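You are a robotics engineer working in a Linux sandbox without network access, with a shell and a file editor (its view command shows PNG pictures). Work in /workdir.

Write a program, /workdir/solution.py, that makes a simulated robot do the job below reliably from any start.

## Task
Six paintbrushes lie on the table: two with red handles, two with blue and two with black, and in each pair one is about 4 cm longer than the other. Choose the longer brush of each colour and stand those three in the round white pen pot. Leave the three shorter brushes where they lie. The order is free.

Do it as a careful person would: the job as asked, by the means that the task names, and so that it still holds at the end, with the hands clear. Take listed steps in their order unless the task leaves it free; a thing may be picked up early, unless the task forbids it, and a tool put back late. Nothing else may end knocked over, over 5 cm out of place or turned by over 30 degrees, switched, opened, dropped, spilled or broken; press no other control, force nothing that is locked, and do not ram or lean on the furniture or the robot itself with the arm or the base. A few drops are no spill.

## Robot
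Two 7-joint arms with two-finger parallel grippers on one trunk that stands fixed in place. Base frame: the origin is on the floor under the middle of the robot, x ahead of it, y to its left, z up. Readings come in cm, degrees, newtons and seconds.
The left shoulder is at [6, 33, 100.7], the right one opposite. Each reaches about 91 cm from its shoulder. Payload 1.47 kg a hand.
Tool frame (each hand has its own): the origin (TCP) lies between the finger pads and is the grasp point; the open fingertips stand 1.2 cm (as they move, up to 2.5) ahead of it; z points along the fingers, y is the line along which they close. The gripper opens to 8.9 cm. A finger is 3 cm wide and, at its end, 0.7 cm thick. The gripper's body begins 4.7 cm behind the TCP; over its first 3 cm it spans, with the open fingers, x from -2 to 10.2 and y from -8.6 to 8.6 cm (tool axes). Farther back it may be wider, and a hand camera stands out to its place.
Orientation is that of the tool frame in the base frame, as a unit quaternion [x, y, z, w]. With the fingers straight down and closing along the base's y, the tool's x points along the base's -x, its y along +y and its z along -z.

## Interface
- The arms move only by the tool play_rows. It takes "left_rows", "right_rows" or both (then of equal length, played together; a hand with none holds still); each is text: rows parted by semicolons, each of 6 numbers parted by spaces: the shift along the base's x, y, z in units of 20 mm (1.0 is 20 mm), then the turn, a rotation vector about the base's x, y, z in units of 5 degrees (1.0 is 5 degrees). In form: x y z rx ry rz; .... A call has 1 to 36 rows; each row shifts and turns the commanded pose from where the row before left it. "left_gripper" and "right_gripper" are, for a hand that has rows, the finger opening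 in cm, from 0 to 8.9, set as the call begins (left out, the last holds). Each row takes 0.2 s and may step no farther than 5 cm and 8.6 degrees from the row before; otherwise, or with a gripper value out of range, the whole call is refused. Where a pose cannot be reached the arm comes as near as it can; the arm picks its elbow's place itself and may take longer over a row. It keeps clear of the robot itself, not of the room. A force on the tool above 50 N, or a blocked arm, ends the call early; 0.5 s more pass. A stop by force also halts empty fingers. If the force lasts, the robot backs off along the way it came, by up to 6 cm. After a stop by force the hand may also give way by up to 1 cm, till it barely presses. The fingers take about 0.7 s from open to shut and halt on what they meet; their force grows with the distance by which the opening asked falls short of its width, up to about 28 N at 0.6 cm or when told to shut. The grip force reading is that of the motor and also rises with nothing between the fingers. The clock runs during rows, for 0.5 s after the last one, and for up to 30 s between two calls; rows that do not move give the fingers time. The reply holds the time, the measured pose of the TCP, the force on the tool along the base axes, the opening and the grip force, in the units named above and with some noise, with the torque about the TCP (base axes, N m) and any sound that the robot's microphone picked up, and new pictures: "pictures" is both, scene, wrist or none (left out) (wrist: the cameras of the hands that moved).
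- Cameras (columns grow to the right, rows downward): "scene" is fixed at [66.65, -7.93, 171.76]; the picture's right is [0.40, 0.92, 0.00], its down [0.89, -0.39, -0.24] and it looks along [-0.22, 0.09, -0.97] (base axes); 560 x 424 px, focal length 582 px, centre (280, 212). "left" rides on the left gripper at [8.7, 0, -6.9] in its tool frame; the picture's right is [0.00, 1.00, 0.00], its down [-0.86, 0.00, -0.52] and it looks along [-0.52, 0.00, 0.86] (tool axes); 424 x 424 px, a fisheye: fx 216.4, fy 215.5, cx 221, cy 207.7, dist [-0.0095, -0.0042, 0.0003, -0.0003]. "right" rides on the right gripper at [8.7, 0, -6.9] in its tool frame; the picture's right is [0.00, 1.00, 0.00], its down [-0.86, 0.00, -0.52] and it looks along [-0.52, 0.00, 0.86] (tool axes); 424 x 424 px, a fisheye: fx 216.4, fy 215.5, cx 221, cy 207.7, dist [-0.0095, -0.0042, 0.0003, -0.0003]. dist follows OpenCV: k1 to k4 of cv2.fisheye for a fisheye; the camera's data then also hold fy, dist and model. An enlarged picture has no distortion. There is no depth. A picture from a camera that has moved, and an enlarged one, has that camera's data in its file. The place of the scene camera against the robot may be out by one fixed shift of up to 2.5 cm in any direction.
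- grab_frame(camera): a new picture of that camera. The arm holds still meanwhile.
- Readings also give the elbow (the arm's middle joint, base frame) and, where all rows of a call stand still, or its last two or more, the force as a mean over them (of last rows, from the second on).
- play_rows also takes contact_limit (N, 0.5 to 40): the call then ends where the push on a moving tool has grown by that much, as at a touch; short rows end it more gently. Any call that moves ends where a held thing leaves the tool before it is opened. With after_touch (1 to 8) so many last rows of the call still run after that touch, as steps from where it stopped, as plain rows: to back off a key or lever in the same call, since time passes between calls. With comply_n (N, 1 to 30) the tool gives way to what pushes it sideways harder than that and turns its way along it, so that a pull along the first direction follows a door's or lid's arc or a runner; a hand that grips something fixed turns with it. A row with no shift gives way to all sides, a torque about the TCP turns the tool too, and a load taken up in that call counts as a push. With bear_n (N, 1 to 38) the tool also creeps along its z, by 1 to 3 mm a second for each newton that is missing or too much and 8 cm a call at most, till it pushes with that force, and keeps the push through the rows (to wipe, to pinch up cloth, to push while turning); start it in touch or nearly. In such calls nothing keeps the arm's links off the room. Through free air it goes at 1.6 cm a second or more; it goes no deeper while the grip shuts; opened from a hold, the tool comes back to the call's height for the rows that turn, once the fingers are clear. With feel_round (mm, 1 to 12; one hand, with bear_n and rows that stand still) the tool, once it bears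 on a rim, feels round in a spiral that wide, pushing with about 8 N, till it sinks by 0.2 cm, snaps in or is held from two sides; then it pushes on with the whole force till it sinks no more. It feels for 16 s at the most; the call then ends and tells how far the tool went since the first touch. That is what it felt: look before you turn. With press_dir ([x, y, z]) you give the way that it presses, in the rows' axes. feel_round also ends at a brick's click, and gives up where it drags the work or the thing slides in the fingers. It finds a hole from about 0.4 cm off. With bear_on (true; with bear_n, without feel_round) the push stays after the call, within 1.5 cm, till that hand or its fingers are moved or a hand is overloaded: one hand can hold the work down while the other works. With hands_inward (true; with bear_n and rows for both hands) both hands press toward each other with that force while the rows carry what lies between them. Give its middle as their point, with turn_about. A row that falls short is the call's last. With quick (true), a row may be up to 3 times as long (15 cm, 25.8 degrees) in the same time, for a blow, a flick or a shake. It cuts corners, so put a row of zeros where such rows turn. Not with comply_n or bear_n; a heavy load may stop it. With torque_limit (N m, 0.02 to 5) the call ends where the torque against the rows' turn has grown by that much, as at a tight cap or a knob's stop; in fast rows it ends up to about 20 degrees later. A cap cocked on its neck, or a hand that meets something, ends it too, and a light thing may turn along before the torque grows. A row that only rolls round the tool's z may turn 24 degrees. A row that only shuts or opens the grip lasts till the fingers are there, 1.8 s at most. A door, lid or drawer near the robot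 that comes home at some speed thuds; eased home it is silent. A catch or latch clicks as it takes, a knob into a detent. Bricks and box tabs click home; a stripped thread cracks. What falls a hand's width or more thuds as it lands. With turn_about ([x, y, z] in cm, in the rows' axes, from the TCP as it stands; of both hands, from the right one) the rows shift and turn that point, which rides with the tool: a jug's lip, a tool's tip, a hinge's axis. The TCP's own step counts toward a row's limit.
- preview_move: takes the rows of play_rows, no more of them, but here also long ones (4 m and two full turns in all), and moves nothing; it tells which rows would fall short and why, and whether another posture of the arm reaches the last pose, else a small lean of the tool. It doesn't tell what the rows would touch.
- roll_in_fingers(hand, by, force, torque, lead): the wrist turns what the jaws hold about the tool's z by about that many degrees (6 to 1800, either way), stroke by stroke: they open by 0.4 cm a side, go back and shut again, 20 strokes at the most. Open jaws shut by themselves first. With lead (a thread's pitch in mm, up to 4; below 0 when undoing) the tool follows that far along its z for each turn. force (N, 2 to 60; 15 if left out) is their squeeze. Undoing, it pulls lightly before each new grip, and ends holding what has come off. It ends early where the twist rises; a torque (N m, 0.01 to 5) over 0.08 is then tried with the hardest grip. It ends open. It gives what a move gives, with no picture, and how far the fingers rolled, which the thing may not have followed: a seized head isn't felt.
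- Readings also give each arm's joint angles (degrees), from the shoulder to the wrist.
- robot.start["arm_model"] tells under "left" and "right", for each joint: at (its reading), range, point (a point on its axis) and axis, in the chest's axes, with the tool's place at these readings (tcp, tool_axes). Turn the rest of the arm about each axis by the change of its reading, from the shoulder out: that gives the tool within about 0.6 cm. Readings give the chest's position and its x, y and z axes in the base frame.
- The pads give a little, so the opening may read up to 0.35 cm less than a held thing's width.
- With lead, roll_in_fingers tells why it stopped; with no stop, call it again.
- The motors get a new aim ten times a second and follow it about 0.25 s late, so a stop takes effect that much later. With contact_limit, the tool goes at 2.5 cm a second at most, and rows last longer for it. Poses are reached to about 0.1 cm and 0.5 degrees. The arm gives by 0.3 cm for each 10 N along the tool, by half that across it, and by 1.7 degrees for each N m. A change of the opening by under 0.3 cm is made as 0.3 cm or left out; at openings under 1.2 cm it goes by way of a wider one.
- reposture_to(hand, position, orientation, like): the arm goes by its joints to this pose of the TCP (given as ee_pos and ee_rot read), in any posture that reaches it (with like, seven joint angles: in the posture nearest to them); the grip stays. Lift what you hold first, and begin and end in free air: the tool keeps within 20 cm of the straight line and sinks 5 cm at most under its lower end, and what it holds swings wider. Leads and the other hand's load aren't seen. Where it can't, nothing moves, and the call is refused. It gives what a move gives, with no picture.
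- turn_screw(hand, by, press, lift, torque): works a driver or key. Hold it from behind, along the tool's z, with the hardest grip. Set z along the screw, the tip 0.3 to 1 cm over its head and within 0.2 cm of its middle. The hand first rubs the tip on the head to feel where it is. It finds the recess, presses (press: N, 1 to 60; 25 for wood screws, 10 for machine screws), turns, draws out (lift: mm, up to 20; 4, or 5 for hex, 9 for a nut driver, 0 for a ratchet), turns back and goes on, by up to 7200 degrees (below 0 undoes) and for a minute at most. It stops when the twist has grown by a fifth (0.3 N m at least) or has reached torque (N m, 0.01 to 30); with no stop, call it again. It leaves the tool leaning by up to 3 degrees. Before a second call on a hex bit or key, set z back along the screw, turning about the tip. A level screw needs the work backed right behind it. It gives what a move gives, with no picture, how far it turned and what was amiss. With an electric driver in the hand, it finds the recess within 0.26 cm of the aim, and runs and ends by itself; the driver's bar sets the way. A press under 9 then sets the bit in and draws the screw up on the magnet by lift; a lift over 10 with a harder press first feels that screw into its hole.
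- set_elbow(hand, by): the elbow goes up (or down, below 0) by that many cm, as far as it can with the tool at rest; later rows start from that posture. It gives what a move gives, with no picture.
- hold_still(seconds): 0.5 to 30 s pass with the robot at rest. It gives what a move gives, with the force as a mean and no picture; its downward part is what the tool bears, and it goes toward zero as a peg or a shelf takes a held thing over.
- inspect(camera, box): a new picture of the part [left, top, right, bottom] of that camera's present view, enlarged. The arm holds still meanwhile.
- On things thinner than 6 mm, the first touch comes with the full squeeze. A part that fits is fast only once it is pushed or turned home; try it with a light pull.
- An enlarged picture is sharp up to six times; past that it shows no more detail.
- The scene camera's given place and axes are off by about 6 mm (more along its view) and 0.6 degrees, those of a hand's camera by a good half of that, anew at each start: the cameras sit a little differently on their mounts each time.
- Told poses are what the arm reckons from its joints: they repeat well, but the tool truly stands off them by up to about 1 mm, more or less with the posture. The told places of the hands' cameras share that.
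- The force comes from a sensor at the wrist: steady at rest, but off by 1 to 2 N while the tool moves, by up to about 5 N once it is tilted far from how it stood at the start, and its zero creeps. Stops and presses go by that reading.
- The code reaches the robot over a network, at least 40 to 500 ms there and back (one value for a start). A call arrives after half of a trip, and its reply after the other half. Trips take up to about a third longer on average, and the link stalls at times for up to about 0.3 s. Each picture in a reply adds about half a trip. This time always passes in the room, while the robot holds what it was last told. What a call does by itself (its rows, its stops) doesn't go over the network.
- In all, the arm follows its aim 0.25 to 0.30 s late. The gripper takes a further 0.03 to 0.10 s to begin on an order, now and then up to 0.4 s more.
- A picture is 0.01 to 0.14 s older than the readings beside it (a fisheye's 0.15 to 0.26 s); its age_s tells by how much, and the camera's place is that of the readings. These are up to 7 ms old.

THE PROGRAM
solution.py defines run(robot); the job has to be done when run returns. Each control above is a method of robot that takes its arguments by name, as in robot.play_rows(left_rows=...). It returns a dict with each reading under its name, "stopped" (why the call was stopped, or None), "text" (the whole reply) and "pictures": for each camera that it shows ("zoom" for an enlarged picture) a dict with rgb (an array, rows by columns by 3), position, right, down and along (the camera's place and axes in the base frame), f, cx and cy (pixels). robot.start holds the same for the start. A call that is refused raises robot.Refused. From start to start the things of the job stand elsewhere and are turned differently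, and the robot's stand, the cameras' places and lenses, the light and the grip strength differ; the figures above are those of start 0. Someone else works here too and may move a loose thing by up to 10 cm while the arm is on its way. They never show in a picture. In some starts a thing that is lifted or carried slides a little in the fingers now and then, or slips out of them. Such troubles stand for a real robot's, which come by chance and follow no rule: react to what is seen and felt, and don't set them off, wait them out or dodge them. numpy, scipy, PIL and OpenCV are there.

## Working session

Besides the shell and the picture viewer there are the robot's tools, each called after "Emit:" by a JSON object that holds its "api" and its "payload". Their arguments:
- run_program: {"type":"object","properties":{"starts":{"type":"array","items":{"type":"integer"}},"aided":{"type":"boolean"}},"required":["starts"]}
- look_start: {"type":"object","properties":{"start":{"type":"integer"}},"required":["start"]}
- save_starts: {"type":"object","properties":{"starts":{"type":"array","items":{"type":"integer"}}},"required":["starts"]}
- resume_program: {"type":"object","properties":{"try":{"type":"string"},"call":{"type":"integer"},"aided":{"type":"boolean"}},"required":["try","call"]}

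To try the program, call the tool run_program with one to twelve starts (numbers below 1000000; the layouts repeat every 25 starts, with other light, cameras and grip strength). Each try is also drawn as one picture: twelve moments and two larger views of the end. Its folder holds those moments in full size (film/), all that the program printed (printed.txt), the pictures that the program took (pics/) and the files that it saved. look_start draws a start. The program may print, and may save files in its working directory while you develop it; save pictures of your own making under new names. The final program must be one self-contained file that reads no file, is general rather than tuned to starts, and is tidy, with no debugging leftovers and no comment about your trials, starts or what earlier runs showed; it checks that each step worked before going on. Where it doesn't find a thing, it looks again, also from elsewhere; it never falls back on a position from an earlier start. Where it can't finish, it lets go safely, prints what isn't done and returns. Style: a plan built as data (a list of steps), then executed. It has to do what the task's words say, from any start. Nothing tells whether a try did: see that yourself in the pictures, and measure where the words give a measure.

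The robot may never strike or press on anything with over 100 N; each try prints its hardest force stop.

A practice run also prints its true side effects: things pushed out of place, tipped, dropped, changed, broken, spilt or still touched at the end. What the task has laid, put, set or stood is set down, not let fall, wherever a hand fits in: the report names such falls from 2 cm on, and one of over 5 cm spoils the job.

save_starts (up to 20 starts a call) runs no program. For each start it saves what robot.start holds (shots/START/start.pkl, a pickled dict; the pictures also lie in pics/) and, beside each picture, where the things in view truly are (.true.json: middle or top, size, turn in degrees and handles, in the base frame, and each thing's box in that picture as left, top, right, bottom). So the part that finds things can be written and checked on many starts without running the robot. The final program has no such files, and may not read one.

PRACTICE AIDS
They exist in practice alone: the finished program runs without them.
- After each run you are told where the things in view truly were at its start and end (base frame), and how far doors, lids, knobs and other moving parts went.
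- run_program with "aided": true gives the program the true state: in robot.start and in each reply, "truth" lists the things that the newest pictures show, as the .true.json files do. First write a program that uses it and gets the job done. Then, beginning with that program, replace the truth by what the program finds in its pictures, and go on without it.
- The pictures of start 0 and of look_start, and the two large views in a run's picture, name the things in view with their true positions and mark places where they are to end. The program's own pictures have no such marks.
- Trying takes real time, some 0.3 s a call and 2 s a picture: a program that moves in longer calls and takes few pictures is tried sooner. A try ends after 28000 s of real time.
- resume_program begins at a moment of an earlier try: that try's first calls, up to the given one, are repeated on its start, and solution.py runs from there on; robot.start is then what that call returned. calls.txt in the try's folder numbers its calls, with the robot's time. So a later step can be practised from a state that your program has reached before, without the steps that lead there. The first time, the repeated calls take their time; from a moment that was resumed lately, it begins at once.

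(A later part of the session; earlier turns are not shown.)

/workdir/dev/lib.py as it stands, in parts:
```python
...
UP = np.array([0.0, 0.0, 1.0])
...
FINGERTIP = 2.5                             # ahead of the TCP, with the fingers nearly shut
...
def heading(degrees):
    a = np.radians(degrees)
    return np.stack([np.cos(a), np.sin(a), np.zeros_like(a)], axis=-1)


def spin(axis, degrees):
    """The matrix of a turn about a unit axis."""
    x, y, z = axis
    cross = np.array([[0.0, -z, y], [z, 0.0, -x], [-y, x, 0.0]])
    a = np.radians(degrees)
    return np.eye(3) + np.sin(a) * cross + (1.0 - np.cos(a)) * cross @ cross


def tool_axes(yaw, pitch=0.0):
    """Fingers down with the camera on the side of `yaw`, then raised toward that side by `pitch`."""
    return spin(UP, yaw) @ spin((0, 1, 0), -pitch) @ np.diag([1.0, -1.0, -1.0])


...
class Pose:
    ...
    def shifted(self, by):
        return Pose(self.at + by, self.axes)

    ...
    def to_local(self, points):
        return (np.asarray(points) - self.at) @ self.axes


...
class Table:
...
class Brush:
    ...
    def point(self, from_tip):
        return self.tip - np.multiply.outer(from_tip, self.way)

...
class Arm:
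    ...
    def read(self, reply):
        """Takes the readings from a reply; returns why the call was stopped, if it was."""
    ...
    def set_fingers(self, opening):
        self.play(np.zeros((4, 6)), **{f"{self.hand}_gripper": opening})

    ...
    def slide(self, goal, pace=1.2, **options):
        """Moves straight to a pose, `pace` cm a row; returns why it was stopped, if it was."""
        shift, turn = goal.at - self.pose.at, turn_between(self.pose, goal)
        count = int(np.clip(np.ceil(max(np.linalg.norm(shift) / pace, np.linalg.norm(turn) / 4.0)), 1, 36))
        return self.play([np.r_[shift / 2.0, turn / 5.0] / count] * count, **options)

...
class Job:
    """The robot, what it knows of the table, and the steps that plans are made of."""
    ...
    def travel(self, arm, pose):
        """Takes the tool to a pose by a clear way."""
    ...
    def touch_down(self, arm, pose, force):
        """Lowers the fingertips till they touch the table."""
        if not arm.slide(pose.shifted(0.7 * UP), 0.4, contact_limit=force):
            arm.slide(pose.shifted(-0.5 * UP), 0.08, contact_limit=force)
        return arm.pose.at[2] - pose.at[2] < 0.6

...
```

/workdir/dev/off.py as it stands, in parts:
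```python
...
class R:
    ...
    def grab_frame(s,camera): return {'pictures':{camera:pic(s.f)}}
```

Emit:
{"api": "run_program", "payload": {"starts": [25,26,27,29,30,31,33,34,36,37,11,12], "aided": true}}

```text
start 25: the program ran to its end; ended at 278 s after 282 calls; force stops 0; side effects: none; picture: runs/012_start25/film.png
truly, at the start (base frame, cm): art brush middle [71.0, 2.2, 76.5], turned -91.0 degrees; pen pot middle [58.2, -20.2, 80.9], turned -166.0 degrees; art brush middle [65.9, 10.7, 76.5], turned -98.0 degrees; art brush middle [53.1, -1.5, 76.5], turned -68.0 degrees
truly, at the end (base frame, cm): art brush middle [61.6, -20.5, 85.8], turned 6.0 degrees; pen pot middle [58.6, -20.2, 80.9], turned -168.0 degrees; art brush middle [61.3, -18.9, 85.8], turned 17.0 degrees; art brush middle [61.5, -19.7, 85.7], turned 12.0 degrees; blue paintbrush middle [53.0, 36.8, 76.3], turned 0.0 degrees; red paintbrush middle [60.0, 36.8, 76.4], turned 0.0 degrees
truly, parts that move: spray button slides from 0 (shut) to 5 (open) mm: -0 at the start, -0 to -0 on the way, -0 at the end
done: the three longer brushes stand in the pot | cpu 22

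start 26: the program ran to its end; ended at 299 s after 329 calls; force stops 0; side effects: none; picture: runs/012_start26/film.png
truly, at the start (base frame, cm): art brush middle [77.1, 28.9, 76.5], turned 84.0 degrees; pen pot middle [62.5, -19.5, 80.9], turned -76.0 degrees; art brush middle [54.0, 30.8, 76.5], turned -90.0 degrees; art brush middle [59.0, 15.0, 76.5], turned -90.0 degrees; blue paintbrush middle [58.0, 36.8, 76.3], turned 0.0 degrees
truly, at the end (base frame, cm): art brush middle [65.2, -18.1, 85.8], turned 11.0 degrees; pen pot middle [62.5, -19.5, 80.9], turned -75.0 degrees; art brush middle [65.4, -19.7, 85.7], turned 3.0 degrees; art brush middle [65.4, -18.9, 85.7], turned 8.0 degrees; blue paintbrush middle [58.0, 36.8, 76.3], turned 0.0 degrees
truly, parts that move: spray button slides from 0 (shut) to 5 (open) mm: -0 at the start, -0 to -0 on the way, -0 at the end
setback: the black brush has slipped out of the fingers | done: the three longer brushes stand in the pot | cpu 25

start 27: the program ran to its end; ended at 468 s after 504 calls; force stops 0; side effects: art brush is still touched; picture: runs/012_start27/film.png
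truly, at the start (base frame, cm): art brush middle [76.2, 20.3, 76.5], turned -85.0 degrees; pen pot middle [58.9, -13.8, 80.9], turned 24.0 degrees; art brush middle [67.0, 9.3, 76.5], turned -95.0 degrees; art brush middle [60.4, 4.5, 76.5], turned 86.0 degrees
truly, at the end (base frame, cm): art brush middle [35.9, 43.9, 110.2], turned -44.0 degrees; pen pot middle [58.9, -13.8, 80.9], turned 24.0 degrees; art brush middle [61.6, -12.6, 85.7], turned 19.0 degrees; art brush middle [61.9, -13.8, 85.7], turned 10.0 degrees; blue paintbrush middle [58.0, 36.8, 76.3], turned 0.0 degrees
truly, parts that move: spray button slides from 0 (shut) to 5 (open) mm: -0 at the start, -0 to -0 on the way, -0 at the end
setback: the blue brush has moved | setback: the blue brush isn't where it was | setback: the blue brush has slipped out of the fingers | setback: the red brush has slipped out of the fingers | setback: the red brush has slipped out of the fingers | setback: the red brush has slipped out of the fingers | setback: the red brush has slipped out of the fingers | setback: the left arm finds no clear way | setback: the left arm finds no clear way | setback: the left arm finds no clear way | setback: the left arm finds no clear way | setback: the left arm finds no clear way | not done: the longer red brush doesn't stand in the pot | cpu 56

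start 29: the program ran to its end; ended at 297 s after 318 calls; force stops 0; side effects: none; picture: runs/012_start29/film.png
truly, at the start (base frame, cm): art brush middle [71.7, 11.2, 76.5], turned -61.0 degrees; pen pot middle [57.2, -15.1, 80.9], turned 153.0 degrees; art brush middle [61.0, 15.0, 76.5], turned -90.0 degrees; art brush middle [52.8, 8.3, 76.5], turned 58.0 degrees
truly, at the end (base frame, cm): art brush middle [60.0, -13.1, 85.7], turned 27.0 degrees; pen pot middle [57.5, -14.8, 80.9], turned 153.0 degrees; art brush middle [60.3, -13.9, 85.7], turned 22.0 degrees; art brush middle [60.5, -14.7, 85.7], turned 18.0 degrees; blue paintbrush middle [53.0, 36.8, 76.3], turned 0.0 degrees; red paintbrush middle [60.0, 36.8, 76.4], turned 0.0 degrees
truly, parts that move: spray button slides from 0 (shut) to 5 (open) mm: -0 at the start, -0 to -0 on the way, -0 at the end
setback: the red brush has slipped out of the fingers | done: the three longer brushes stand in the pot | cpu 30

start 30: the program ran to its end; ended at 382 s after 265 calls; force stops 0; side effects: none; picture: runs/012_start30/film.png
truly, at the start (base frame, cm): art brush middle [66.1, -5.9, 76.5], turned -169.0 degrees; pen pot middle [71.2, -23.1, 80.9], turned -169.0 degrees; art brush middle [66.0, 10.0, 76.5], turned -90.0 degrees; art brush middle [58.3, 9.2, 76.5], turned 118.0 degrees; blue paintbrush middle [58.0, 31.8, 76.3], turned 0.0 degrees
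truly, at the end (base frame, cm): art brush middle [74.2, -22.8, 85.7], turned 7.0 degrees; pen pot middle [71.3, -23.2, 80.9], turned -168.0 degrees; art brush middle [74.2, -23.6, 85.7], turned 1.0 degrees; art brush middle [74.0, -22.0, 85.8], turned 12.0 degrees; blue paintbrush middle [58.0, 31.8, 76.3], turned 0.0 degrees
truly, parts that move: spray button slides from 0 (shut) to 5 (open) mm: -0 at the start, -0 to -0 on the way, -0 at the end
done: the three longer brushes stand in the pot | cpu 21

start 31: the program ran to its end; ended at 413 s after 364 calls; force stops 0; side effects: none; picture: runs/012_start31/film.png
truly, at the start (base frame, cm): art brush middle [70.2, 12.0, 76.5], turned 99.0 degrees; pen pot middle [65.7, -30.1, 80.9], turned 56.0 degrees; art brush middle [66.0, 15.0, 76.5], turned -90.0 degrees; art brush middle [57.3, 14.5, 76.5], turned -79.0 degrees; blue paintbrush middle [58.0, 36.8, 76.3], turned 0.0 degrees; red paintbrush middle [65.0, 36.8, 76.4], turned 0.0 degrees
truly, at the end (base frame, cm): art brush middle [69.7, -31.9, 85.8], turned -12.0 degrees; pen pot middle [67.0, -30.4, 80.9], turned 56.0 degrees; art brush middle [70.0, -30.6, 85.7], turned -1.0 degrees; art brush middle [69.9, -29.8, 85.7], turned 3.0 degrees; blue paintbrush middle [58.0, 36.8, 76.3], turned 0.0 degrees
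truly, parts that move: spray button slides from 0 (shut) to 5 (open) mm: -0 at the start, -0 to -0 on the way, -0 at the end
setback: the blue brush has moved | setback: the blue brush isn't where it was | done: the three longer brushes stand in the pot | cpu 34

start 33: the program ran to its end; ended at 501 s after 492 calls; force stops 0; side effects: none; picture: runs/012_start33/film.png
truly, at the start (base frame, cm): art brush middle [74.8, 12.9, 76.5], turned -91.0 degrees; pen pot middle [74.0, -20.8, 80.9], turned -115.0 degrees; art brush middle [67.9, 15.8, 76.5], turned 88.0 degrees; art brush middle [60.4, 3.2, 76.5], turned 105.0 degrees
truly, at the end (base frame, cm): art brush middle [78.1, -20.2, 85.7], turned 14.0 degrees; pen pot middle [75.2, -20.9, 80.9], turned -107.0 degrees; art brush middle [78.2, -20.9, 85.8], turned 9.0 degrees; art brush middle [77.8, -19.4, 85.8], turned 19.0 degrees; blue paintbrush middle [58.0, 36.8, 76.3], turned 0.0 degrees
truly, parts that move: spray button slides from 0 (shut) to 5 (open) mm: -0 at the start, -0 to -0 on the way, -0 at the end
setback: the pot or the brush doesn't keep still | setback: the pot or the brush doesn't keep still | setback: the red brush doesn't go into the pot freely | done: the three longer brushes stand in the pot | cpu 45

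start 34: the program ran to its end; ended at 684 s after 888 calls; force stops 0; side effects: none; picture: runs/012_start34/film.png
truly, at the start (base frame, cm): art brush middle [76.2, 24.4, 76.5], turned -26.0 degrees; pen pot middle [66.1, -26.6, 80.9], turned -70.0 degrees; art brush middle [61.6, 17.1, 76.5], turned 97.0 degrees; art brush middle [62.7, 0.2, 76.5], turned -165.0 degrees
truly, at the end (base frame, cm): art brush middle [68.9, -25.8, 85.7], turned -6.0 degrees; pen pot middle [66.0, -25.2, 80.9], turned -67.0 degrees; art brush middle [68.9, -24.2, 85.8], turned 4.0 degrees; art brush middle [68.9, -25.0, 85.7], turned 1.0 degrees; blue paintbrush middle [58.0, 41.8, 76.3], turned 0.0 degrees
truly, parts that move: spray button slides from 0 (shut) to 5 (open) mm: -0 at the start, -0 to -0 on the way, -0 at the end
setback: the black brush has slipped out of the fingers | setback: the black brush has moved | setback: the black brush isn't where it was | setback: the black brush has slipped out of the fingers | setback: the black brush doesn't go into the pot freely | setback: the black brush has slipped out of the fingers | setback: the red brush has slipped out of the fingers | done: the three longer brushes stand in the pot | cpu 93

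start 36: the program ran to its end; ended at 318 s after 375 calls; force stops 0; side effects: art brush is still touched; picture: runs/012_start36/film.png
truly, at the start (base frame, cm): art brush middle [47.8, 14.9, 76.5], turned 90.0 degrees; pen pot middle [58.4, -13.2, 80.9], turned -149.0 degrees; art brush middle [73.0, 13.7, 76.5], turned -140.0 degrees; art brush middle [54.0, 10.0, 76.5], turned -90.0 degrees; blue paintbrush middle [53.0, 31.8, 76.3], turned 0.0 degrees
truly, at the end (base frame, cm): art brush middle [47.8, 14.9, 76.5], turned 90.0 degrees; pen pot middle [58.4, -13.2, 80.9], turned -149.0 degrees; art brush middle [36.9, 43.1, 110.5], turned -45.0 degrees; art brush middle [61.2, -12.3, 85.7], turned 19.0 degrees; blue paintbrush middle [53.0, 31.8, 76.3], turned 0.0 degrees; red paintbrush middle [60.0, 31.8, 76.4], turned 0.0 degrees
truly, parts that move: spray button slides from 0 (shut) to 5 (open) mm: -0 at the start, -0 to -0 on the way, -0 at the end
setback: the black brush has slipped out of the fingers | setback: the blue brush has slipped out of the fingers | setback: the left arm finds no clear way | setback: the left arm finds no clear way | setback: the left arm finds no clear way | setback: the left arm finds no clear way | setback: the left arm finds no clear way | setback: the left arm finds no clear way | setback: the left arm finds no clear way | not done: the longer red brush doesn't stand in the pot | not done: the longer blue brush doesn't stand in the pot | cpu 44

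start 37: the program ran to its end; ended at 470 s after 402 calls; force stops 0; side effects: none; picture: runs/012_start37/film.png
truly, at the start (base frame, cm): art brush middle [70.9, 3.6, 76.5], turned 120.0 degrees; pen pot middle [67.3, -33.4, 80.9], turned -169.0 degrees; art brush middle [61.0, 10.0, 76.5], turned -90.0 degrees; art brush middle [54.5, -7.7, 76.5], turned -73.0 degrees
truly, at the end (base frame, cm): art brush middle [70.4, -32.4, 85.7], turned 10.0 degrees; pen pot middle [67.5, -33.4, 80.9], turned -169.0 degrees; art brush middle [70.4, -34.2, 85.7], turned -1.0 degrees; art brush middle [70.5, -33.1, 85.7], turned 5.0 degrees; blue paintbrush middle [53.0, 31.8, 76.3], turned 0.0 degrees; red paintbrush middle [60.0, 31.8, 76.4], turned 0.0 degrees
truly, parts that move: spray button slides from 0 (shut) to 5 (open) mm: -0 at the start, -0 to -0 on the way, -0 at the end
setback: the blue brush has moved | setback: the blue brush isn't where it was | setback: the red brush has slipped out of the fingers | done: the three longer brushes stand in the pot | cpu 36

start 11: the program ran to its end; ended at 681 s after 529 calls; force stops 0; side effects: none; picture: runs/012_start11/film.png
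truly, at the start (base frame, cm): art brush middle [47.8, 14.9, 76.5], turned 90.0 degrees; pen pot middle [58.4, -13.2, 80.9], turned -149.0 degrees; art brush middle [73.0, 13.7, 76.5], turned -140.0 degrees; art brush middle [54.0, 10.0, 76.5], turned -90.0 degrees; blue paintbrush middle [53.0, 31.8, 76.3], turned 0.0 degrees; red paintbrush middle [60.0, 31.8, 76.4], turned 0.0 degrees; black paintbrush middle [67.0, 31.8, 76.5], turned 0.0 degrees
truly, at the end (base frame, cm): art brush middle [61.8, -13.2, 85.8], turned 21.0 degrees; pen pot middle [58.8, -13.4, 80.9], turned -147.0 degrees; art brush middle [61.5, -12.1, 85.9], turned 28.0 degrees; art brush middle [60.1, -10.6, 85.7], turned 44.0 degrees; blue paintbrush middle [53.0, 31.8, 76.3], turned 0.0 degrees; red paintbrush middle [60.0, 31.8, 76.4], turned 0.0 degrees
truly, parts that move: spray button slides from 0 (shut) to 5 (open) mm: -0 at the start, -0 to -0 on the way, -0 at the end
setback: the blue brush has slipped out of the fingers | setback: the blue brush has slipped out of the fingers | setback: the right arm finds no clear way | setback: the right arm finds no clear way | done: the three longer brushes stand in the pot | cpu 47

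start 12: the program ran to its end; ended at 447 s after 451 calls; force stops 0; side effects: none; picture: runs/012_start12/film.png
truly, at the start (base frame, cm): art brush middle [70.9, 3.6, 76.5], turned 120.0 degrees; pen pot middle [67.3, -33.4, 80.9], turned -169.0 degrees; art brush middle [61.0, 10.0, 76.5], turned -90.0 degrees; art brush middle [54.5, -7.7, 76.5], turned -73.0 degrees; blue paintbrush middle [53.0, 31.8, 76.3], turned 0.0 degrees
truly, at the end (base frame, cm): art brush middle [70.2, -32.0, 85.8], turned 16.0 degrees; pen pot middle [67.5, -33.4, 80.9], turned -168.0 degrees; art brush middle [70.5, -32.8, 85.7], turned 10.0 degrees; art brush middle [70.4, -33.9, 85.8], turned 3.0 degrees; blue paintbrush middle [53.0, 31.8, 76.3], turned 0.0 degrees; red paintbrush middle [60.0, 31.8, 76.4], turned 0.0 degrees
truly, parts that move: spray button slides from 0 (shut) to 5 (open) mm: -0 at the start, -0 to -0 on the way, -0 at the end
setback: the red brush has slipped out of the fingers | setback: the red brush has slipped out of the fingers | done: the three longer brushes stand in the pot | cpu 36
```

```bash
cd /workdir && python3 dev/ev.py 012
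```

```text
11 fetr star fetr star sea fetr star sea fetr star fetr star star layr fetr star | odd 0 ref 2 pot 0.5 sc 0.83 footerr med [-0.2 -0.8] max [2.5 7.8] slip [67, 7, 98] [64, -13, 110]
12 fetr star fetr star fetr sea fetr star sea fetr star | odd 0 ref 0 pot 0.3 sc 0.94 footerr med [-0.4 -1. ] max [ 8.2 10.6] slip [69, 6, 82] [72, -12, 85]
25 fetr star fetr star fetr star | odd 0 ref 0 pot 0.3 sc 0.89 footerr med [-0.1 -1.3] max [0.2 2.2] 
26 fetr star sea fetr star fetl layl fetr star | odd 0 ref 0 pot 0.2 sc 0.87 footerr med [ 0.2 -0.6] max [0.7 1.6] slip [68, -18, 98]
27 fetr fetr sea fetr star sea fetr star fetl sea fetl layl sea fetl sea fetl layl sea fetl layl layl layl layl layl | odd 0 ref 0 pot 0.3 sc 0.95 footerr med [ 0.  -0.9] max [0.2 1.1] slip [64, -12, 98] [76, 17, 84] [74, 12, 90] [77, 11, 84] [72, 9, 85]
29 fetr star fetl layl sea fetr star fetr star | odd 1 ref 0 pot 0.4 sc 0.89 footerr med [-0.1 -0.4] max [0.5 1.2] slip [67, 5, 85]
30 fetr star fetr star fetr star | odd 0 ref 0 pot 0.3 sc 0.84 footerr med [-0.1 -1.2] max [0.4 1.9] 
31 fetr fetr sea fetr star fetr star fetl layl fetr star | odd 0 ref 0 pot 0.9 sc 0.86 footerr med [-0.2 -1.5] max [0.4 4.4] 
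33 fetl layl fetr star star layr fetr star star fetr star fetl layl fetr star | odd 0 ref 0 pot 1.1 sc 0.84 footerr med [ 0.1 -1.1] max [1.1 5.2] 
34 fetr star sea fetr fetr sea fetr sea fetr star layr fetr star sea fetl layl sea fetl layl fetr star fetr star | odd 1 ref 0 pot 2.1 sc 0.95 footerr med [ 0.  -2.3] max [ 4.7 10.8] slip [73, -18, 90] [84, -20, 83] [71, -24, 98] [71, 8, 85]
36 fetr star sea fetr sea fetl layl layl layl layl layl layl layl | odd 0 ref 0 pot 0.3 sc 0.97 footerr med [-0.1 -0.3] max [0.2 0.8] slip [62, -12, 93] [70, 11, 84]
37 fetr star fetr fetr sea fetr star fetr star sea fetr star | odd 0 ref 0 pot 0.2 sc 0.96 footerr med [-0.5 -1.2] max [18.5 10. ] slip [72, -15, 85]
```

```bash
cd /workdir && cat > dev/hs.sh <<'EOF'
grep -E "^(fetch|stand|lay|setb)|inhand|   hold |touch \[|tuft shift" /workdir/runs/$1/log.txt | sed 's/.*inhand/T/; s/.*cost/c/; s/touch.* \(-\?[0-9.]*\) *\]/t\1/; s/setback: the [a-z]* brush//; s/, -\?0.0[0-9]\?,/,/g; s/ out of the fingers//' | tr -s ' ' | uniq | tr '\n' ' ' | sed 's/fetch/\nfetch/g; s/hold/h/g; s/, /,/g' | cut -c1-${2:-330}; echo
EOF
chmod +x dev/hs.sh; for s in 12 27 34 25 33; do echo == $s; dev/hs.sh 012_start$s; done
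```

```text
== 12

fetch right black True c 0.0  t-0.09 T [-3.4,2.0] [1.0,-0.01]  h 0.99 [-3.96,1.78] [0.997,0.074] stand right black T [-3.3,-0.1,2.0] [1.0,-0.01]  h 0.99 [-3.88,1.78] [0.997,0.074] T [-3.3,2.1] [1.0,-0.01]  h 0.98 [-3.91,1.68] [0.995,0.1] T [-3.3,2.0] [1.0,-0.0]  h 0.94 [-3.89,1.85] [0.998,0.056] 
fetch right blue True c 0.0  t T [-3.4,-0.1,2.0] [1.0,-0.03]  h 1.0 [-3.85,1.88] [0.999,0.045] stand right blue T [-2.7,-0.1,2.0] [1.0,-0.02]  h 0.99 [-3.05,1.99] [1.0,0.019] T [-2.8,2.0] [1.0,-0.01]  h 0.99 [-3.09,2.04] [1.0,0.001] T [-2.7,-0.1,2.0] [1.0,-0.01]  h 0.98 [-3.12,1.83] [0.997,0.071] T [-2.7,2.0] [1.0,-0.02]  h 0.97
fetch right red True c 2.68  t0.16  has slipped 
fetch right red True c 2.68  t0.16 T [-3.5,0.1,2.4] [0.3,0.14,-0.94]  h 1.0 [-3.87,2.37] [1.0,-0.014] stand right red  has slipped 
fetch right red True c 0.0  t-0.11 T [-3.4,0.1,2.0] [0.95,-0.31]  h 0.99 [-3.9,1.96] [1.0,0.02] stand right red T [-3.3,2.0] [1.0,-0.01]  h 0.98 [-3.86,2.0] [1.0,0.011] T [-3.4,-0.1,2.0] [1.0,-0.03]  h 0.98 [-3.93,1.89] [0.999,0.037] T [-3.3,2.1] [1.0,-0.01]  h 0.98 [-3.97,1.75] [0.997,0.072] 

== 27

fetch right blue True c 0.4  has moved 
fetch right blue True  isn't where it was 
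fetch right blue True c 1.15  t T [-3.5,0.1,1.8] [0.99,0.14]  h 1.0 [-3.88,1.53] [0.985,0.174] stand right blue T [-3.4,1.8] [0.99,0.1]  h 0.98 [-3.55,1.75] [0.991,0.131] T [-3.3,1.8] [1.0,0.1]  h 0.99 [-3.52,1.59] [0.985,0.174] T [-3.4,1.8] [0.99,0.11]  h 0.98 [-3.56,1.59] [0.985,0.174]  has slipped 
fetch right black True c 0.0  t-0.11 T [-3.6,2.0] [1.0,0.0]  h 0.99 [-3.58,1.91] [0.999,0.036] stand right black T [-3.4,2.0] [1.0,-0.01]  h 0.96 [-3.46,1.85] [0.999,0.054] T [-3.4,2.1] [1.0,0.0]  h 0.96 [-3.46,1.79] [0.997,0.071] T [-3.4,2.1] [1.0,-0.01]  h 0.95 [-3.46,1.85] [0.999,0.054] 
fetch left red False c 0.53  t-0.05  has slipped 
fetch left red False c 0.53  t-0.05 lay_down left  has slipped 
fetch left red False c 0.65  t-0.14  has slipped 
fetch left red False c 0.8  t-0.17 lay_down left  has slipped 
fetch left red False c 0.65  t-0.14 lay_down left setback: the left arm finds no clear way lay_down left setback: the left arm finds no clear way lay_down left setback: the left arm finds no clear way lay_down left setback: the left arm finds no clear way lay_down left setback: the left arm finds no clear way 

== 34

fetch right black True c 0.0  t-0.07 T [-2.8,0.1,2.2] [1.0,-0.04]  h 0.99 [-3.62,2.07] [1.0,-0.002] stand right black  has slipped 
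fetch right black True c 0.5  has moved 
fetch right black True  isn't where it was 
fetch right black True c 3.69  t  has slipped 
fetch right black True c 3.69  t T [-4.4,0.1,0.6] [0.88,-0.47]  h 0.98 [-4.48,0.34] [0.885,0.466] stand right black T [-4.5,0.1,0.7] [0.97,0.24]  h 0.97 [-4.31,0.19] [0.863,0.504] T [-4.4,0.1,0.7] [0.97,0.25]  h 0.97 [-4.14,-0.01] [0.836,0.549] T [-4.5,0.1,0.7] [0.96,0.26]  h 0.96 [-3.98,-0.16] [0.811,0.585] T [-4.5,0.1,0.7] [0.
fetch right black True c 0.0  t-0.07 T [-3.4,0.1,2.0] [0.6,-0.8]  h 0.99 [-3.74,1.78] [0.997,0.077] stand right black T [-3.4,2.1] [0.98,-0.2]  h 0.98 [-3.78,1.71] [0.995,0.095]  has slipped 
fetch left red False c 0.8  t-0.11 lay_down left  has slipped 
fetch left red False c 0.5  t-0.1 lay_down left 
fetch right red True c 0.0  t-0.07 T [-3.5,0.1,2.0] [0.95,-0.33]  h 0.98 [-3.94,1.66] [0.994,0.106] stand right red T [-3.4,2.0] [1.0,-0.03]  h 0.99 [-3.76,1.94] [0.999,0.036] T [-3.5,2.0] [1.0,-0.03]  h 0.99 [-3.8,1.87] [0.999,0.053] T [-3.5,2.0] [1.0,-0.03]  h 0.99 [-3.77,2.04] [1.0,0.01] T [-3.4,2.0] [1.0,-0.03] T [-3.5,2.0] 
fetch right blue True c 2.83  t0.11 T [-3.6,1.5] [0.96,0.27]  h 0.99 [-3.75,1.53] [0.963,0.271] stand right blue T [-3.6,1.5] [0.96,0.27]  h 0.98 [-3.8,1.27] [0.944,0.329] T [-3.6,1.5] [0.96,0.27]  h 0.98 [-3.69,1.2] [0.935,0.354] T [-3.7,1.6] [0.96,0.27]  h 0.98 [-3.81,1.3] [0.947,0.321] T [-3.6,1.5] [0.96,0.27]  h 0.98 [-3.66,

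== 25

fetch right black True c 1.15  t-0.12 T [-3.7,0.1,1.8] [0.99,0.14]  h 0.99 [-3.95,1.35] [0.978,0.209] stand right black T [-3.7,1.8] [0.99,0.14]  h 0.89 [-4.0,1.19] [0.97,0.243] T [-3.7,1.7] [0.99,0.15]  h 0.92 [-3.97,1.24] [0.972,0.235] T [-3.6,1.7] [0.99,0.15] T [-3.7,1.7] [0.99,0.14]  h 0.9 [-4.01,1.23] [0.972,0.235] 
fetch right red True c 0.53  t-0.02 T [-3.6,2.2] [1.0,0.0]  h 1.0 [-3.84,1.88] [0.998,0.062] stand right red T [-3.6,2.2] [1.0,-0.01]  h 0.98 [-3.76,1.82] [0.997,0.08] T [-3.6,2.1] [1.0,-0.01]  h 0.98 [-3.81,1.58] [0.99,0.141] T [-3.5,2.1] [1.0,-0.01] T [-3.5,2.1] [1.0,0.0] T [-6.2,-2.4,2.5] [0.93,-0.16,0.32]  h 0.98 [-3.83,1.71
fetch right blue True c 0.4  t-0.15 T [-4.1,2.0] [1.0,-0.01]  h 1.0 [-4.32,1.95] [1.0,0.012] stand right blue T [-4.1,2.0] [1.0,0.01]  h 0.99 [-4.38,1.61] [0.996,0.09] T [-4.2,2.0] [1.0,0.0]  h 0.99 [-4.39,1.72] [0.998,0.064] T [-4.2,2.1] [1.0,0.01]  h 0.99 [-4.36,1.88] [1.0,0.029] T [-4.1,2.0] [1.0,-0.0]  h 0.99 [-4.39,1.68] [0

== 33

fetch left red False c 0.53  t-0.12 lay_down left 
fetch right red True c 0.0  t T [-3.6,2.1] [1.0,0.0]  h 1.0 [-3.68,2.14] [1.0,-0.021] stand right red T [-3.7,0.1,2.1] [1.0,-0.0]  h 0.85 [-3.76,1.85] [0.998,0.058] T [-3.6,2.1] [1.0,0.01]  h 0.94 [-3.66,1.69] [0.995,0.101] T [-3.7,2.1] [1.0,0.0]  h 0.99 [-3.68,2.01] [1.0,0.014] T [-3.6,0.1,2.0] [1.0,-0.0]  h 0.85 [-3.67,1.43] [
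fetch right red True c 0.0  t-0.12 T [-3.5,2.1] [1.0,-0.0]  h 0.99 [-3.68,1.9] [0.999,0.035] stand right red T [-3.6,2.0] [1.0,-0.0]  h 0.91 [-3.56,1.43] [0.986,0.165] T [-3.6,2.1] [1.0,0.01]  h 0.99 [-3.64,1.8] [0.998,0.061] T [-3.6,2.1] [1.0,-0.01]  h 0.96 [-3.59,1.68] [0.995,0.096] T [-3.5,2.1] [1.0,-0.01]  h 0.87 [-3.16,0.87
fetch right black True c 0.0  t-0.08 T [-3.4,2.1] [1.0,-0.02]  h 0.99 [-3.77,2.21] [0.999,-0.038] stand right black T [-3.5,2.1] [1.0,0.0]  h 0.96 [-3.77,2.08] [1.0,-0.003] T [-3.5,0.1,2.0] [1.0,-0.0]  h 0.93 [-3.81,1.84] [0.998,0.058] T [-3.4,0.1,2.0] [1.0,-0.01]  h 0.94 [-3.88,1.77] [0.997,0.076] 
fetch left blue False c 0.0  t-0.21 lay_down left 
fetch right blue True c 0.0  t-0.11 T [-3.5,2.1] [1.0,-0.02]  h 0.99 [-3.6,1.88] [0.999,0.047] stand right blue T [-3.5,2.1] [1.0,-0.01]  h 0.99 [-3.64,1.81] [0.998,0.064] T [-3.5,2.0] [1.0,-0.0]  h 0.99 [-3.63,1.68] [0.995,0.099] T [-3.5,0.1,2.1] [1.0,-0.01]  h 0.98 [-3.66,1.62] [0.993,0.116] 
```

```bash
cd /workdir && grep -n -A22 "fetch left red" runs/012_start27/log.txt | grep -E " l \[.* 0\.[0-9]+ \[|setback|fetch|seen red|lay_d" | cut -c1-150 | sed 's/      //' | head -40; grep -B4 "no clear way" runs/012_start36/log.txt | head -6 | cut -c1-130
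```

```text
197:fetch left red False
203-   seen red [76.11 20.24 76.53] -85.1 22.6 2.88
213-. 288.2 play_r l [76.21, 16.83, 78.62] 0.92 [0.1, -0.2, -0.3] [13, 62, 2, 51, -3, 62, -71]  
214-. 290.1 play_r l [76.21, 16.83, 83.58] 0.0 [0.2, -0.1, -0.5] [12, 59, 2, 49, -3, 68, -71] stopped in row 7 (left hand): the held thing left 
215-setback: the red brush has slipped out of the fingers
228:fetch left red False
231-   seen red [76.13 19.89 76.53] -86.6 22.7 2.89
242-. 325.4 play_r l [76.24, 16.41, 78.62] 0.92 [0.1, -0.3, -0.3] [12, 63, 4, 50, -5, 63, -71]  
243-. 327.6 play_r l [76.27, 16.45, 84.59] 0.92 [0.2, -0.1, -0.2] [12, 60, 4, 46, -5, 70, -71]  
244-lay_down left
245-. 330.9 repost l [73.82, 12.17, 90.42] 0.0 [0.6, -1.3, -0.2] [19, 61, -4, 34, 1, 84, -14] stopped (left hand): the held thing left the tool;
246-setback: the red brush has slipped out of the fingers
258:fetch left red False
261-   seen red [73.6  13.74 76.53] -40.5 22.7 2.92
272-. 363.1 play_r l [76.98, 10.89, 78.69] 0.88 [0.5, 0.0, -0.4] [15, 67, 4, 44, -1, 62, -24]  
273-. 365.0 play_r l [77.03, 10.87, 84.01] 0.0 [-0.2, -0.3, 0.0] [15, 64, 4, 40, -1, 68, -24] stopped in row 8 (left hand): the held thing left 
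274-setback: the red brush has slipped out of the fingers
286:fetch left red False
289-   seen red [73.89 13.53 76.53] -40.3 22.6 2.88
300-. 400.0 play_r l [74.42, 13.05, 78.51] 0.92 [0.6, 0.5, -0.3] [16, 66, 2, 45, -2, 70, -24]  
301-. 402.3 play_r l [74.48, 13.04, 84.55] 0.92 [0.2, -0.1, -0.7] [16, 64, 2, 39, -2, 78, -24]  
302-lay_down left
303-. 405.2 repost l [71.51, 8.62, 84.63] 0.0 [-0.8, -0.7, -0.7] [20, 56, 0, 51, 0, 72, 31] stopped (left hand): the held thing left the tool; t
304-setback: the red brush has slipped out of the fingers
316:fetch left red False
319-   seen red [72.4   9.25 76.53] 0.8 22.6 2.88
330-. 440.1 play_r l [76.73, 9.24, 78.69] 0.88 [0.3, 0.1, -0.4] [20, 67, -2, 44, -2, 61, 21]  
331-. 442.4 play_r l [76.71, 9.26, 84.64] 0.88 [0.1, 0.1, -0.6] [20, 64, -2, 40, -2, 69, 21]  
332-lay_down left
333-setback: the left arm finds no clear way
337-lay_down left
338-setback: the left arm finds no clear way
   touch [-0.06  0.04 -0.06]
      . 280.0 play_r l [70.62, 12.06, 78.54] 0.93 [-0.1, -0.2, 0.0] [16, 54, 4, 66, -4, 60, -120]  
      . 282.3 play_r l [70.63, 12.08, 84.48] 0.93 [0.2, 0.0, -0.2] [15, 50, 5, 63, -4, 67, -120]  
lay_down left
setback: the left arm finds no clear way
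back_off
```

```bash
cd /workdir && cat dev/lib.py > solution.py && cat >> solution.py <<'EOF'

def run(robot):
    job = Job(robot); arm = job.arms['left']
    job.scene.table = Table(76.0, np.array([[50., 90], [-40, 40]]))
    arm.set_fingers(2.4)
    at = np.array([67.0, 9.3, 76.5]); yaw = -95.
    def truth():
        ts = [t for t in robot.grab_frame(camera='left')['truth'] if t['name'] == 'art brush']
        return min(ts, key=lambda t: np.linalg.norm(np.array(t['centre'][:2]) - at[:2]))
    def inhand():
        t = truth(); return '%.1f/%.1f/%d' % (arm.pose.to_local(t['centre'])[0], arm.pose.to_local(t['centre'])[2], t['tilt'])
    for roll, pitch in ((0, 0), (4, 0), (0, 8), (9, 0), (0, 0), (-4, 0), (0, -8), (0, 25), (0, 0), (4, 0), (0, 8)):
        b = Brush('x', at * [1, 1, 0] + 76.35 * UP + 11.25 * heading(yaw), heading(yaw), 22.5, 2.9)
        axes = spin(b.way, roll) @ tool_axes(yaw, pitch)
        pose = Pose(b.point(7.6) - axes @ [-1.2 * np.sign(pitch), 0.0, FINGERTIP - 0.35], axes)
        job.travel(arm, pose.shifted(5 * UP)); arm.slide(pose.shifted(1.5 * UP))
        job.touch_down(arm, pose, 4.0); dz = arm.pose.at[2] - pose.at[2]
        r = robot.play_rows(left_rows='0 0 0 0 0 0;' * 3 + '0 0 0 0 0 0', left_gripper=0); arm.read(r)
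        out = [roll, pitch, round(dz, 2), r['left_grip_force'], arm.gap, inhand()]
        for h in (0.5, 1.0, 4.0):
            arm.slide(arm.pose.shifted(h * UP), 0.8); out += ['|', arm.gap, inhand()]
        for k in (1, -1):
            arm.slide(Pose(arm.pose.at, spin(UP, 30 * k) @ arm.pose.axes))
        out += ['|', arm.gap, inhand()]
        print(*out)
        if arm.gap > 0.2:
            arm.slide(pose.shifted(1.5 * UP)); job.touch_down(arm, pose, 4.0)
        arm.set_fingers(2.4); arm.slide(pose.shifted(5 * UP))
        t = truth(); at = np.array(t['centre']); yaw = t['yaw']
EOF
```

```text
(no output)
```

Emit:
{"api": "run_program", "payload": {"starts": [27,2,52], "aided": true}}

```text
start 27: the program ran to its end; ended at 314 s after 245 calls; force stops 0; side effects: none; picture: runs/013_start27/film.png
truly, at the start (base frame, cm): art brush middle [76.2, 20.3, 76.5], turned -85.0 degrees; pen pot middle [58.9, -13.8, 80.9], turned 24.0 degrees; art brush middle [67.0, 9.3, 76.5], turned -95.0 degrees; art brush middle [60.4, 4.5, 76.5], turned 86.0 degrees
truly, at the end (base frame, cm): art brush middle [76.2, 20.3, 76.5], turned -85.0 degrees; pen pot middle [58.9, -13.8, 80.9], turned 24.0 degrees; art brush middle [66.5, -0.6, 76.5], turned -95.0 degrees; art brush middle [60.5, 4.4, 76.5], turned 86.0 degrees; blue paintbrush middle [58.0, 36.8, 76.3], turned 0.0 degrees; red paintbrush middle [65.0, 36.8, 76.4], turned 0.0 degrees; black paintbrush middle [72.0, 36.8, 76.5], turned 0.0 degrees; blank card middle [88.5, -10.0, 76.0], turned -93.0 degrees; painted fox card middle [98.0, 22.0, 76.0], turned -92.0 degrees
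0 0 0.02 27.7 0.92 -3.6/2.0/0 | 0.92 -3.6/2.0/0 | 0.92 -3.6/2.0/0 | 0.92 -3.6/1.9/0 | 0.92 -3.6/2.0/0
4 0 0.15 27.4 0.92 -3.7/2.1/1 | 0.92 -3.7/2.1/1 | 0.92 -3.6/2.1/1 | 0.92 -3.6/2.1/1 | 0.92 -3.7/2.2/0
0 8 0.05 27.8 0.85 -4.8/1.6/0 | 0.85 -4.8/1.5/0 | 0.85 -4.8/1.5/0 | 0.85 -4.8/1.5/0 | 0.85 -4.9/1.6/0
9 0 0.29 27.9 0.92 -3.6/2.3/0 | 0.92 -3.7/2.3/0 | 0.92 -3.7/2.3/0 | 0.92 -3.6/2.3/0 | 0.92 -3.7/2.3/0
0 0 0.03 28.0 0.92 -3.7/2.0/0 | 0.92 -3.7/2.0/0 | 0.92 -3.7/2.0/0 | 0.92 -3.7/1.9/0 | 0.92 -3.7/2.0/0
-4 0 0.14 28.0 0.92 -3.7/2.1/0 | 0.92 -3.7/2.1/0 | 0.92 -3.6/2.1/0 | 0.92 -3.7/2.1/0 | 0.92 -3.6/2.1/2
0 -8 0.05 28.1 0.92 -2.3/2.6/0 | 0.92 -2.3/2.6/2 | 0.92 -2.3/2.7/2 | 0.92 -2.3/2.6/2 | 0.92 -2.3/2.7/2
0 25 0.11 28.3 0.88 -4.4/0.6/0 | 0.88 -4.4/0.6/0 | 0.88 -4.5/0.6/0 | 0.88 -4.4/0.6/0 | 0.88 -4.4/0.5/0
0 0 0.01 27.5 0.92 -3.6/2.0/0 | 0.92 -3.6/2.0/0 | 0.92 -3.6/2.1/0 | 0.92 -3.7/2.0/0 | 0.92 -3.6/2.0/0
4 0 0.16 27.9 0.92 -3.7/2.1/1 | 0.92 -3.7/2.2/1 | 0.92 -3.7/2.1/1 | 0.92 -3.8/2.1/1 | 0.92 -3.7/2.1/0
0 8 0.06 27.1 0.88 -4.8/1.6/0 | 0.88 -4.9/1.6/0 | 0.88 -4.8/1.5/0 | 0.88 -4.9/1.6/0 | 0.88 -4.8/1.7/0

start 2: the program ran to its end; ended at 320 s after 244 calls; force stops 0; side effects: none; picture: runs/013_start2/film.png
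truly, at the start (base frame, cm): art brush middle [76.2, 20.3, 76.5], turned -85.0 degrees; pen pot middle [58.9, -13.8, 80.9], turned 24.0 degrees; art brush middle [67.0, 9.3, 76.5], turned -95.0 degrees; art brush middle [60.4, 4.5, 76.5], turned 86.0 degrees; blue paintbrush middle [58.0, 36.8, 76.3], turned 0.0 degrees; red paintbrush middle [65.0, 36.8, 76.4], turned 0.0 degrees
truly, at the end (base frame, cm): art brush middle [76.2, 20.3, 76.5], turned -85.0 degrees; pen pot middle [58.9, -13.8, 80.9], turned 24.0 degrees; art brush middle [66.0, 11.3, 76.4], turned -115.0 degrees; art brush middle [60.4, 4.5, 76.5], turned 86.0 degrees; red paintbrush middle [65.0, 36.8, 76.4], turned 0.0 degrees; blank card middle [88.5, -10.0, 76.0], turned -93.0 degrees; blue paintbrush middle [58.0, 36.8, 76.3], turned 0.0 degrees; black paintbrush middle [72.0, 36.8, 76.5], turned 0.0 degrees; painted fox card middle [98.0, 22.0, 76.0], turned -92.0 degrees; small spray bottle middle [107.2, 1.8, 79.8], turned -90.0 degrees; clear ruler middle [91.2, 40.5, 76.1], turned -60.0 degrees; paint tin middle [103.5, -13.0, 76.6], turned -90.0 degrees; red paint pan middle [101.5, -16.8, 76.6], turned -10.0 degrees
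truly, parts that move: spray button slides from 0 (shut) to 5 (open) mm: -0 at the start, -0 to -0 on the way, -0 at the end
0 0 0.04 27.5 0.92 -3.6/2.0/0 | 0.92 -3.6/2.1/0 | 0.92 -3.6/2.1/0 | 0.92 -3.6/2.0/0 | 0.92 -3.6/2.0/0
4 0 0.15 28.1 0.92 -3.7/2.1/1 | 0.92 -3.7/2.2/1 | 0.92 -3.6/2.1/1 | 0.92 -3.7/2.1/1 | 0.92 -3.6/2.1/1
0 8 0.08 28.5 0.87 -4.8/1.6/0 | 0.87 -4.8/1.6/0 | 0.87 -4.8/1.6/0 | 0.87 -4.8/1.6/0 | 0.87 -4.8/1.5/0
9 0 0.29 27.8 0.92 -3.7/2.4/127 | 0.92 -3.7/2.5/128 | 0.92 -3.6/2.4/127 | 0.92 -3.7/2.5/128 | 0.92 -3.7/2.5/128
0 0 0.04 27.8 0.92 -3.7/2.1/126 | 0.92 -3.6/2.1/126 | 0.92 -3.7/2.1/126 | 0.92 -3.6/2.7/125 | 0.92 -3.6/2.6/125
-4 0 0.15 28.1 0.92 -3.7/2.2/126 | 0.92 -3.7/2.2/126 | 0.92 -3.6/2.2/126 | 0.92 -3.6/2.4/127 | 0.92 -3.6/2.4/127
0 -8 0.05 27.9 0.92 -2.4/2.7/126 | 0.92 -2.4/2.6/126 | 0.92 -2.4/3.0/126 | 0.92 -2.3/3.2/125 | 0.92 -2.3/3.2/123
0 25 0.13 27.6 0.87 -4.6/0.7/126 | 0.87 -4.5/0.7/126 | 0.84 -4.7/0.7/126 | 0.84 -4.7/0.7/126 | 0.84 -4.6/0.7/126
0 0 0.04 28.1 0.92 -3.7/2.1/126 | 0.92 -3.6/2.1/127 | 0.92 -3.7/2.1/126 | 0.92 -3.6/2.3/126 | 0.92 -3.7/2.3/126
4 0 0.16 28.2 0.92 -3.6/2.3/125 | 0.92 -3.6/2.2/126 | 0.92 -3.6/2.2/125 | 0.92 -3.7/2.3/125 | 0.92 -3.6/2.3/124
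0 8 0.07 27.6 0.84 -4.9/1.7/126 | 0.84 -4.8/1.7/126 | 0.84 -4.8/1.7/126 | 0.84 -4.9/1.7/126 | 0.84 -4.9/1.7/126

start 52: the program ran to its end; ended at 340 s after 242 calls; force stops 0; side effects: none; picture: runs/013_start52/film.png
truly, at the start (base frame, cm): art brush middle [76.2, 20.3, 76.5], turned -85.0 degrees; pen pot middle [58.9, -13.8, 80.9], turned 24.0 degrees; art brush middle [67.0, 9.3, 76.5], turned -95.0 degrees; art brush middle [60.4, 4.5, 76.5], turned 86.0 degrees
truly, at the end (base frame, cm): art brush middle [76.2, 20.3, 76.5], turned -85.0 degrees; pen pot middle [58.9, -13.8, 80.9], turned 24.0 degrees; art brush middle [66.7, 7.8, 76.5], turned -82.0 degrees; art brush middle [60.4, 4.5, 76.5], turned 86.0 degrees; blank card middle [88.5, -10.0, 76.0], turned -93.0 degrees; red paintbrush middle [65.0, 36.8, 76.4], turned 0.0 degrees; black paintbrush middle [72.0, 36.8, 76.5], turned 0.0 degrees; blue paintbrush middle [58.0, 36.8, 76.3], turned 0.0 degrees; painted fox card middle [98.0, 22.0, 76.0], turned -92.0 degrees; small spray bottle middle [107.2, 1.8, 79.8], turned -90.0 degrees; paint tin middle [103.5, -13.0, 76.6], turned -90.0 degrees; water glass middle [109.0, 11.1, 81.7], turned -90.0 degrees; fineliner middle [108.7, 17.8, 76.5], turned 150.0 degrees; dark red felt pen middle [97.3, 35.4, 76.4], turned -146.0 degrees
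0 0 0.02 28.0 0.91 -3.7/2.0/0 | 0.91 -3.7/2.1/0 | 0.91 -3.7/2.0/0 | 0.91 -3.7/2.0/0 | 0.91 -3.7/2.0/1
4 0 0.13 27.6 0.91 -3.7/2.1/0 | 0.91 -3.6/2.2/0 | 0.91 -3.6/2.1/0 | 0.91 -3.6/2.2/0 | 0.0 -1.8/7.6/0
0 8 0.08 28.1 0.88 -4.8/1.6/0 | 0.88 -4.8/1.6/0 | 0.88 -4.8/1.9/6 | 0.88 -4.8/2.0/6 | 0.88 -4.8/1.9/6
9 0 0.31 27.8 0.91 -3.7/2.3/0 | 0.91 -3.7/2.4/0 | 0.91 -3.7/2.3/0 | 0.91 -3.7/2.3/0 | 0.91 -3.7/2.3/0
0 0 0.06 27.9 0.91 -3.6/2.0/0 | 0.91 -3.5/2.0/0 | 0.91 -3.5/2.1/1 | 0.91 -3.5/2.1/1 | 0.91 -3.5/2.1/0
-4 0 0.18 27.4 0.91 -3.6/2.2/0 | 0.91 -3.6/2.2/0 | 0.91 -3.7/2.2/0 | 0.91 -3.6/2.1/0 | 0.91 -3.6/2.2/0
0 -8 0.1 27.7 0.91 -2.5/2.6/0 | 0.91 -2.5/2.6/0 | 0.91 -2.5/2.6/0 | 0.91 -2.5/2.6/0 | 0.91 -2.5/2.6/0
0 25 0.14 27.5 0.88 -4.5/0.6/0 | 0.88 -4.5/0.6/0 | 0.88 -4.5/0.6/0 | 0.83 -4.7/0.5/0 | 0.83 -4.7/0.6/1
0 0 0.05 27.7 0.91 -3.5/2.1/0 | 0.91 -3.6/2.0/0 | 0.91 -3.6/2.0/0 | 0.91 -3.6/2.1/0 | 0.91 -3.6/2.1/0
4 0 0.16 27.9 0.91 -3.6/2.2/0 | 0.91 -3.6/2.2/0 | 0.91 -3.6/2.2/0 | 0.91 -3.6/2.2/0 | 0.91 -3.6/2.2/0
0 8 0.07 27.8 0.88 -4.8/1.6/0 | 0.88 -4.8/1.6/0 | 0.88 -4.8/1.6/0 | 0.88 -4.8/1.6/0 | 0.88 -4.8/1.6/0
```

```bash
cd /workdir && grep -E " (288.2|325.4|363.1|400.0) s" runs/012_start27/calls.txt; cat dev/lib.py > solution.py && cat >> solution.py <<'EOF'

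def run(robot):
    job = Job(robot); arm = job.arms['left']
    def inhand():
        ts = [t for t in robot.grab_frame(camera='left')['truth'] if t['name'] == 'art brush']
        t = min(ts, key=lambda t: np.linalg.norm(np.array(t['centre']) - arm.pose.at))
        return arm.gap, arm.pose.to_local(t['centre']).round(1), t['tilt'], t['foot_top_z'], t['size'] if 'size' in t else ''
    print(*inhand())
    for h in (0.5, 0.5, 1, 1, 1, 1, 1):
        arm.slide(arm.pose.shifted(h * UP), 0.8); print(round(arm.pose.at[2], 1), *inhand())
EOF
```

```text
314 288.2 s play_rows
359 325.4 s play_rows
402 363.1 s play_rows
447 400.0 s play_rows
```

Emit:
{"api": "resume_program", "payload": {"try": "012_start27", "call": 314, "aided": true}}

```text
start 27: the program ran to its end; ended at 297 s after 15 calls; force stops 0; side effects: art brush is still touched; picture: runs/014_start27/film.png
truly, at the start (base frame, cm): art brush middle [76.2, 20.3, 76.5], turned -85.0 degrees; pen pot middle [58.9, -13.8, 80.9], turned 24.0 degrees; art brush middle [67.0, 9.3, 76.5], turned -95.0 degrees; art brush middle [60.4, 4.5, 76.5], turned 86.0 degrees
truly, at the end (base frame, cm): art brush middle [76.1, 20.3, 82.1], turned -86.0 degrees; pen pot middle [58.9, -13.8, 80.9], turned 24.0 degrees; art brush middle [61.6, -12.6, 85.7], turned 19.0 degrees; art brush middle [61.9, -13.8, 85.7], turned 10.0 degrees; black paintbrush middle [72.0, 36.8, 76.5], turned 0.0 degrees; painted fox card middle [98.0, 22.0, 76.0], turned -92.0 degrees; red paintbrush middle [65.0, 36.8, 76.4], turned 0.0 degrees; blue paintbrush middle [58.0, 36.8, 76.3], turned 0.0 degrees; dark red felt pen middle [97.4, 35.4, 76.4], turned -146.0 degrees; clear ruler middle [91.2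, 40.5, 76.1], turned -60.0 degrees; blank card middle [88.5, -10.0, 76.0], turned -93.0 degrees; dark red pen cap middle [93.5, 41.2, 76.4], turned -146.0 degrees; orange felt pen middle [103.2, 32.4, 76.4], turned 28.0 degrees; orange pen cap middle [106.5, 26.2, 76.4], turned 28.0 degrees; fineliner middle [108.7, 17.8, 76.5], turned 150.0 degrees; water glass middle [109.0, 11.0, 81.7], turned -90.0 degrees
0.92 [-3.5 -0.   2.1] 0 [76.0, 77.0] [22.5, 0.9, 1.0]
79.2 0.92 [-3.5 -0.   2.2] 0 [76.5, 77.5] [22.5, 0.9, 1.0]
79.6 0.92 [-3.5 -0.   2.3] 4 [76.0, 78.5] [22.5, 0.9, 1.0]
80.6 0.92 [-3.4 -0.   2.5] 8 [76.0, 80.2] [22.5, 0.9, 1.0]
81.6 0.92 [-3.4  0.   2.5] 8 [77.0, 81.2] [22.5, 0.9, 1.0]
82.6 0.92 [-3.5 -0.   2.5] 8 [78.1, 82.2] [22.5, 0.9, 1.0]
83.6 0.92 [-3.5  0.   2.6] 8 [79.0, 83.2] [22.5, 0.9, 1.0]
84.6 0.92 [-3.5 -0.   2.5] 8 [80.0, 84.2] [22.5, 0.9, 1.0]
```

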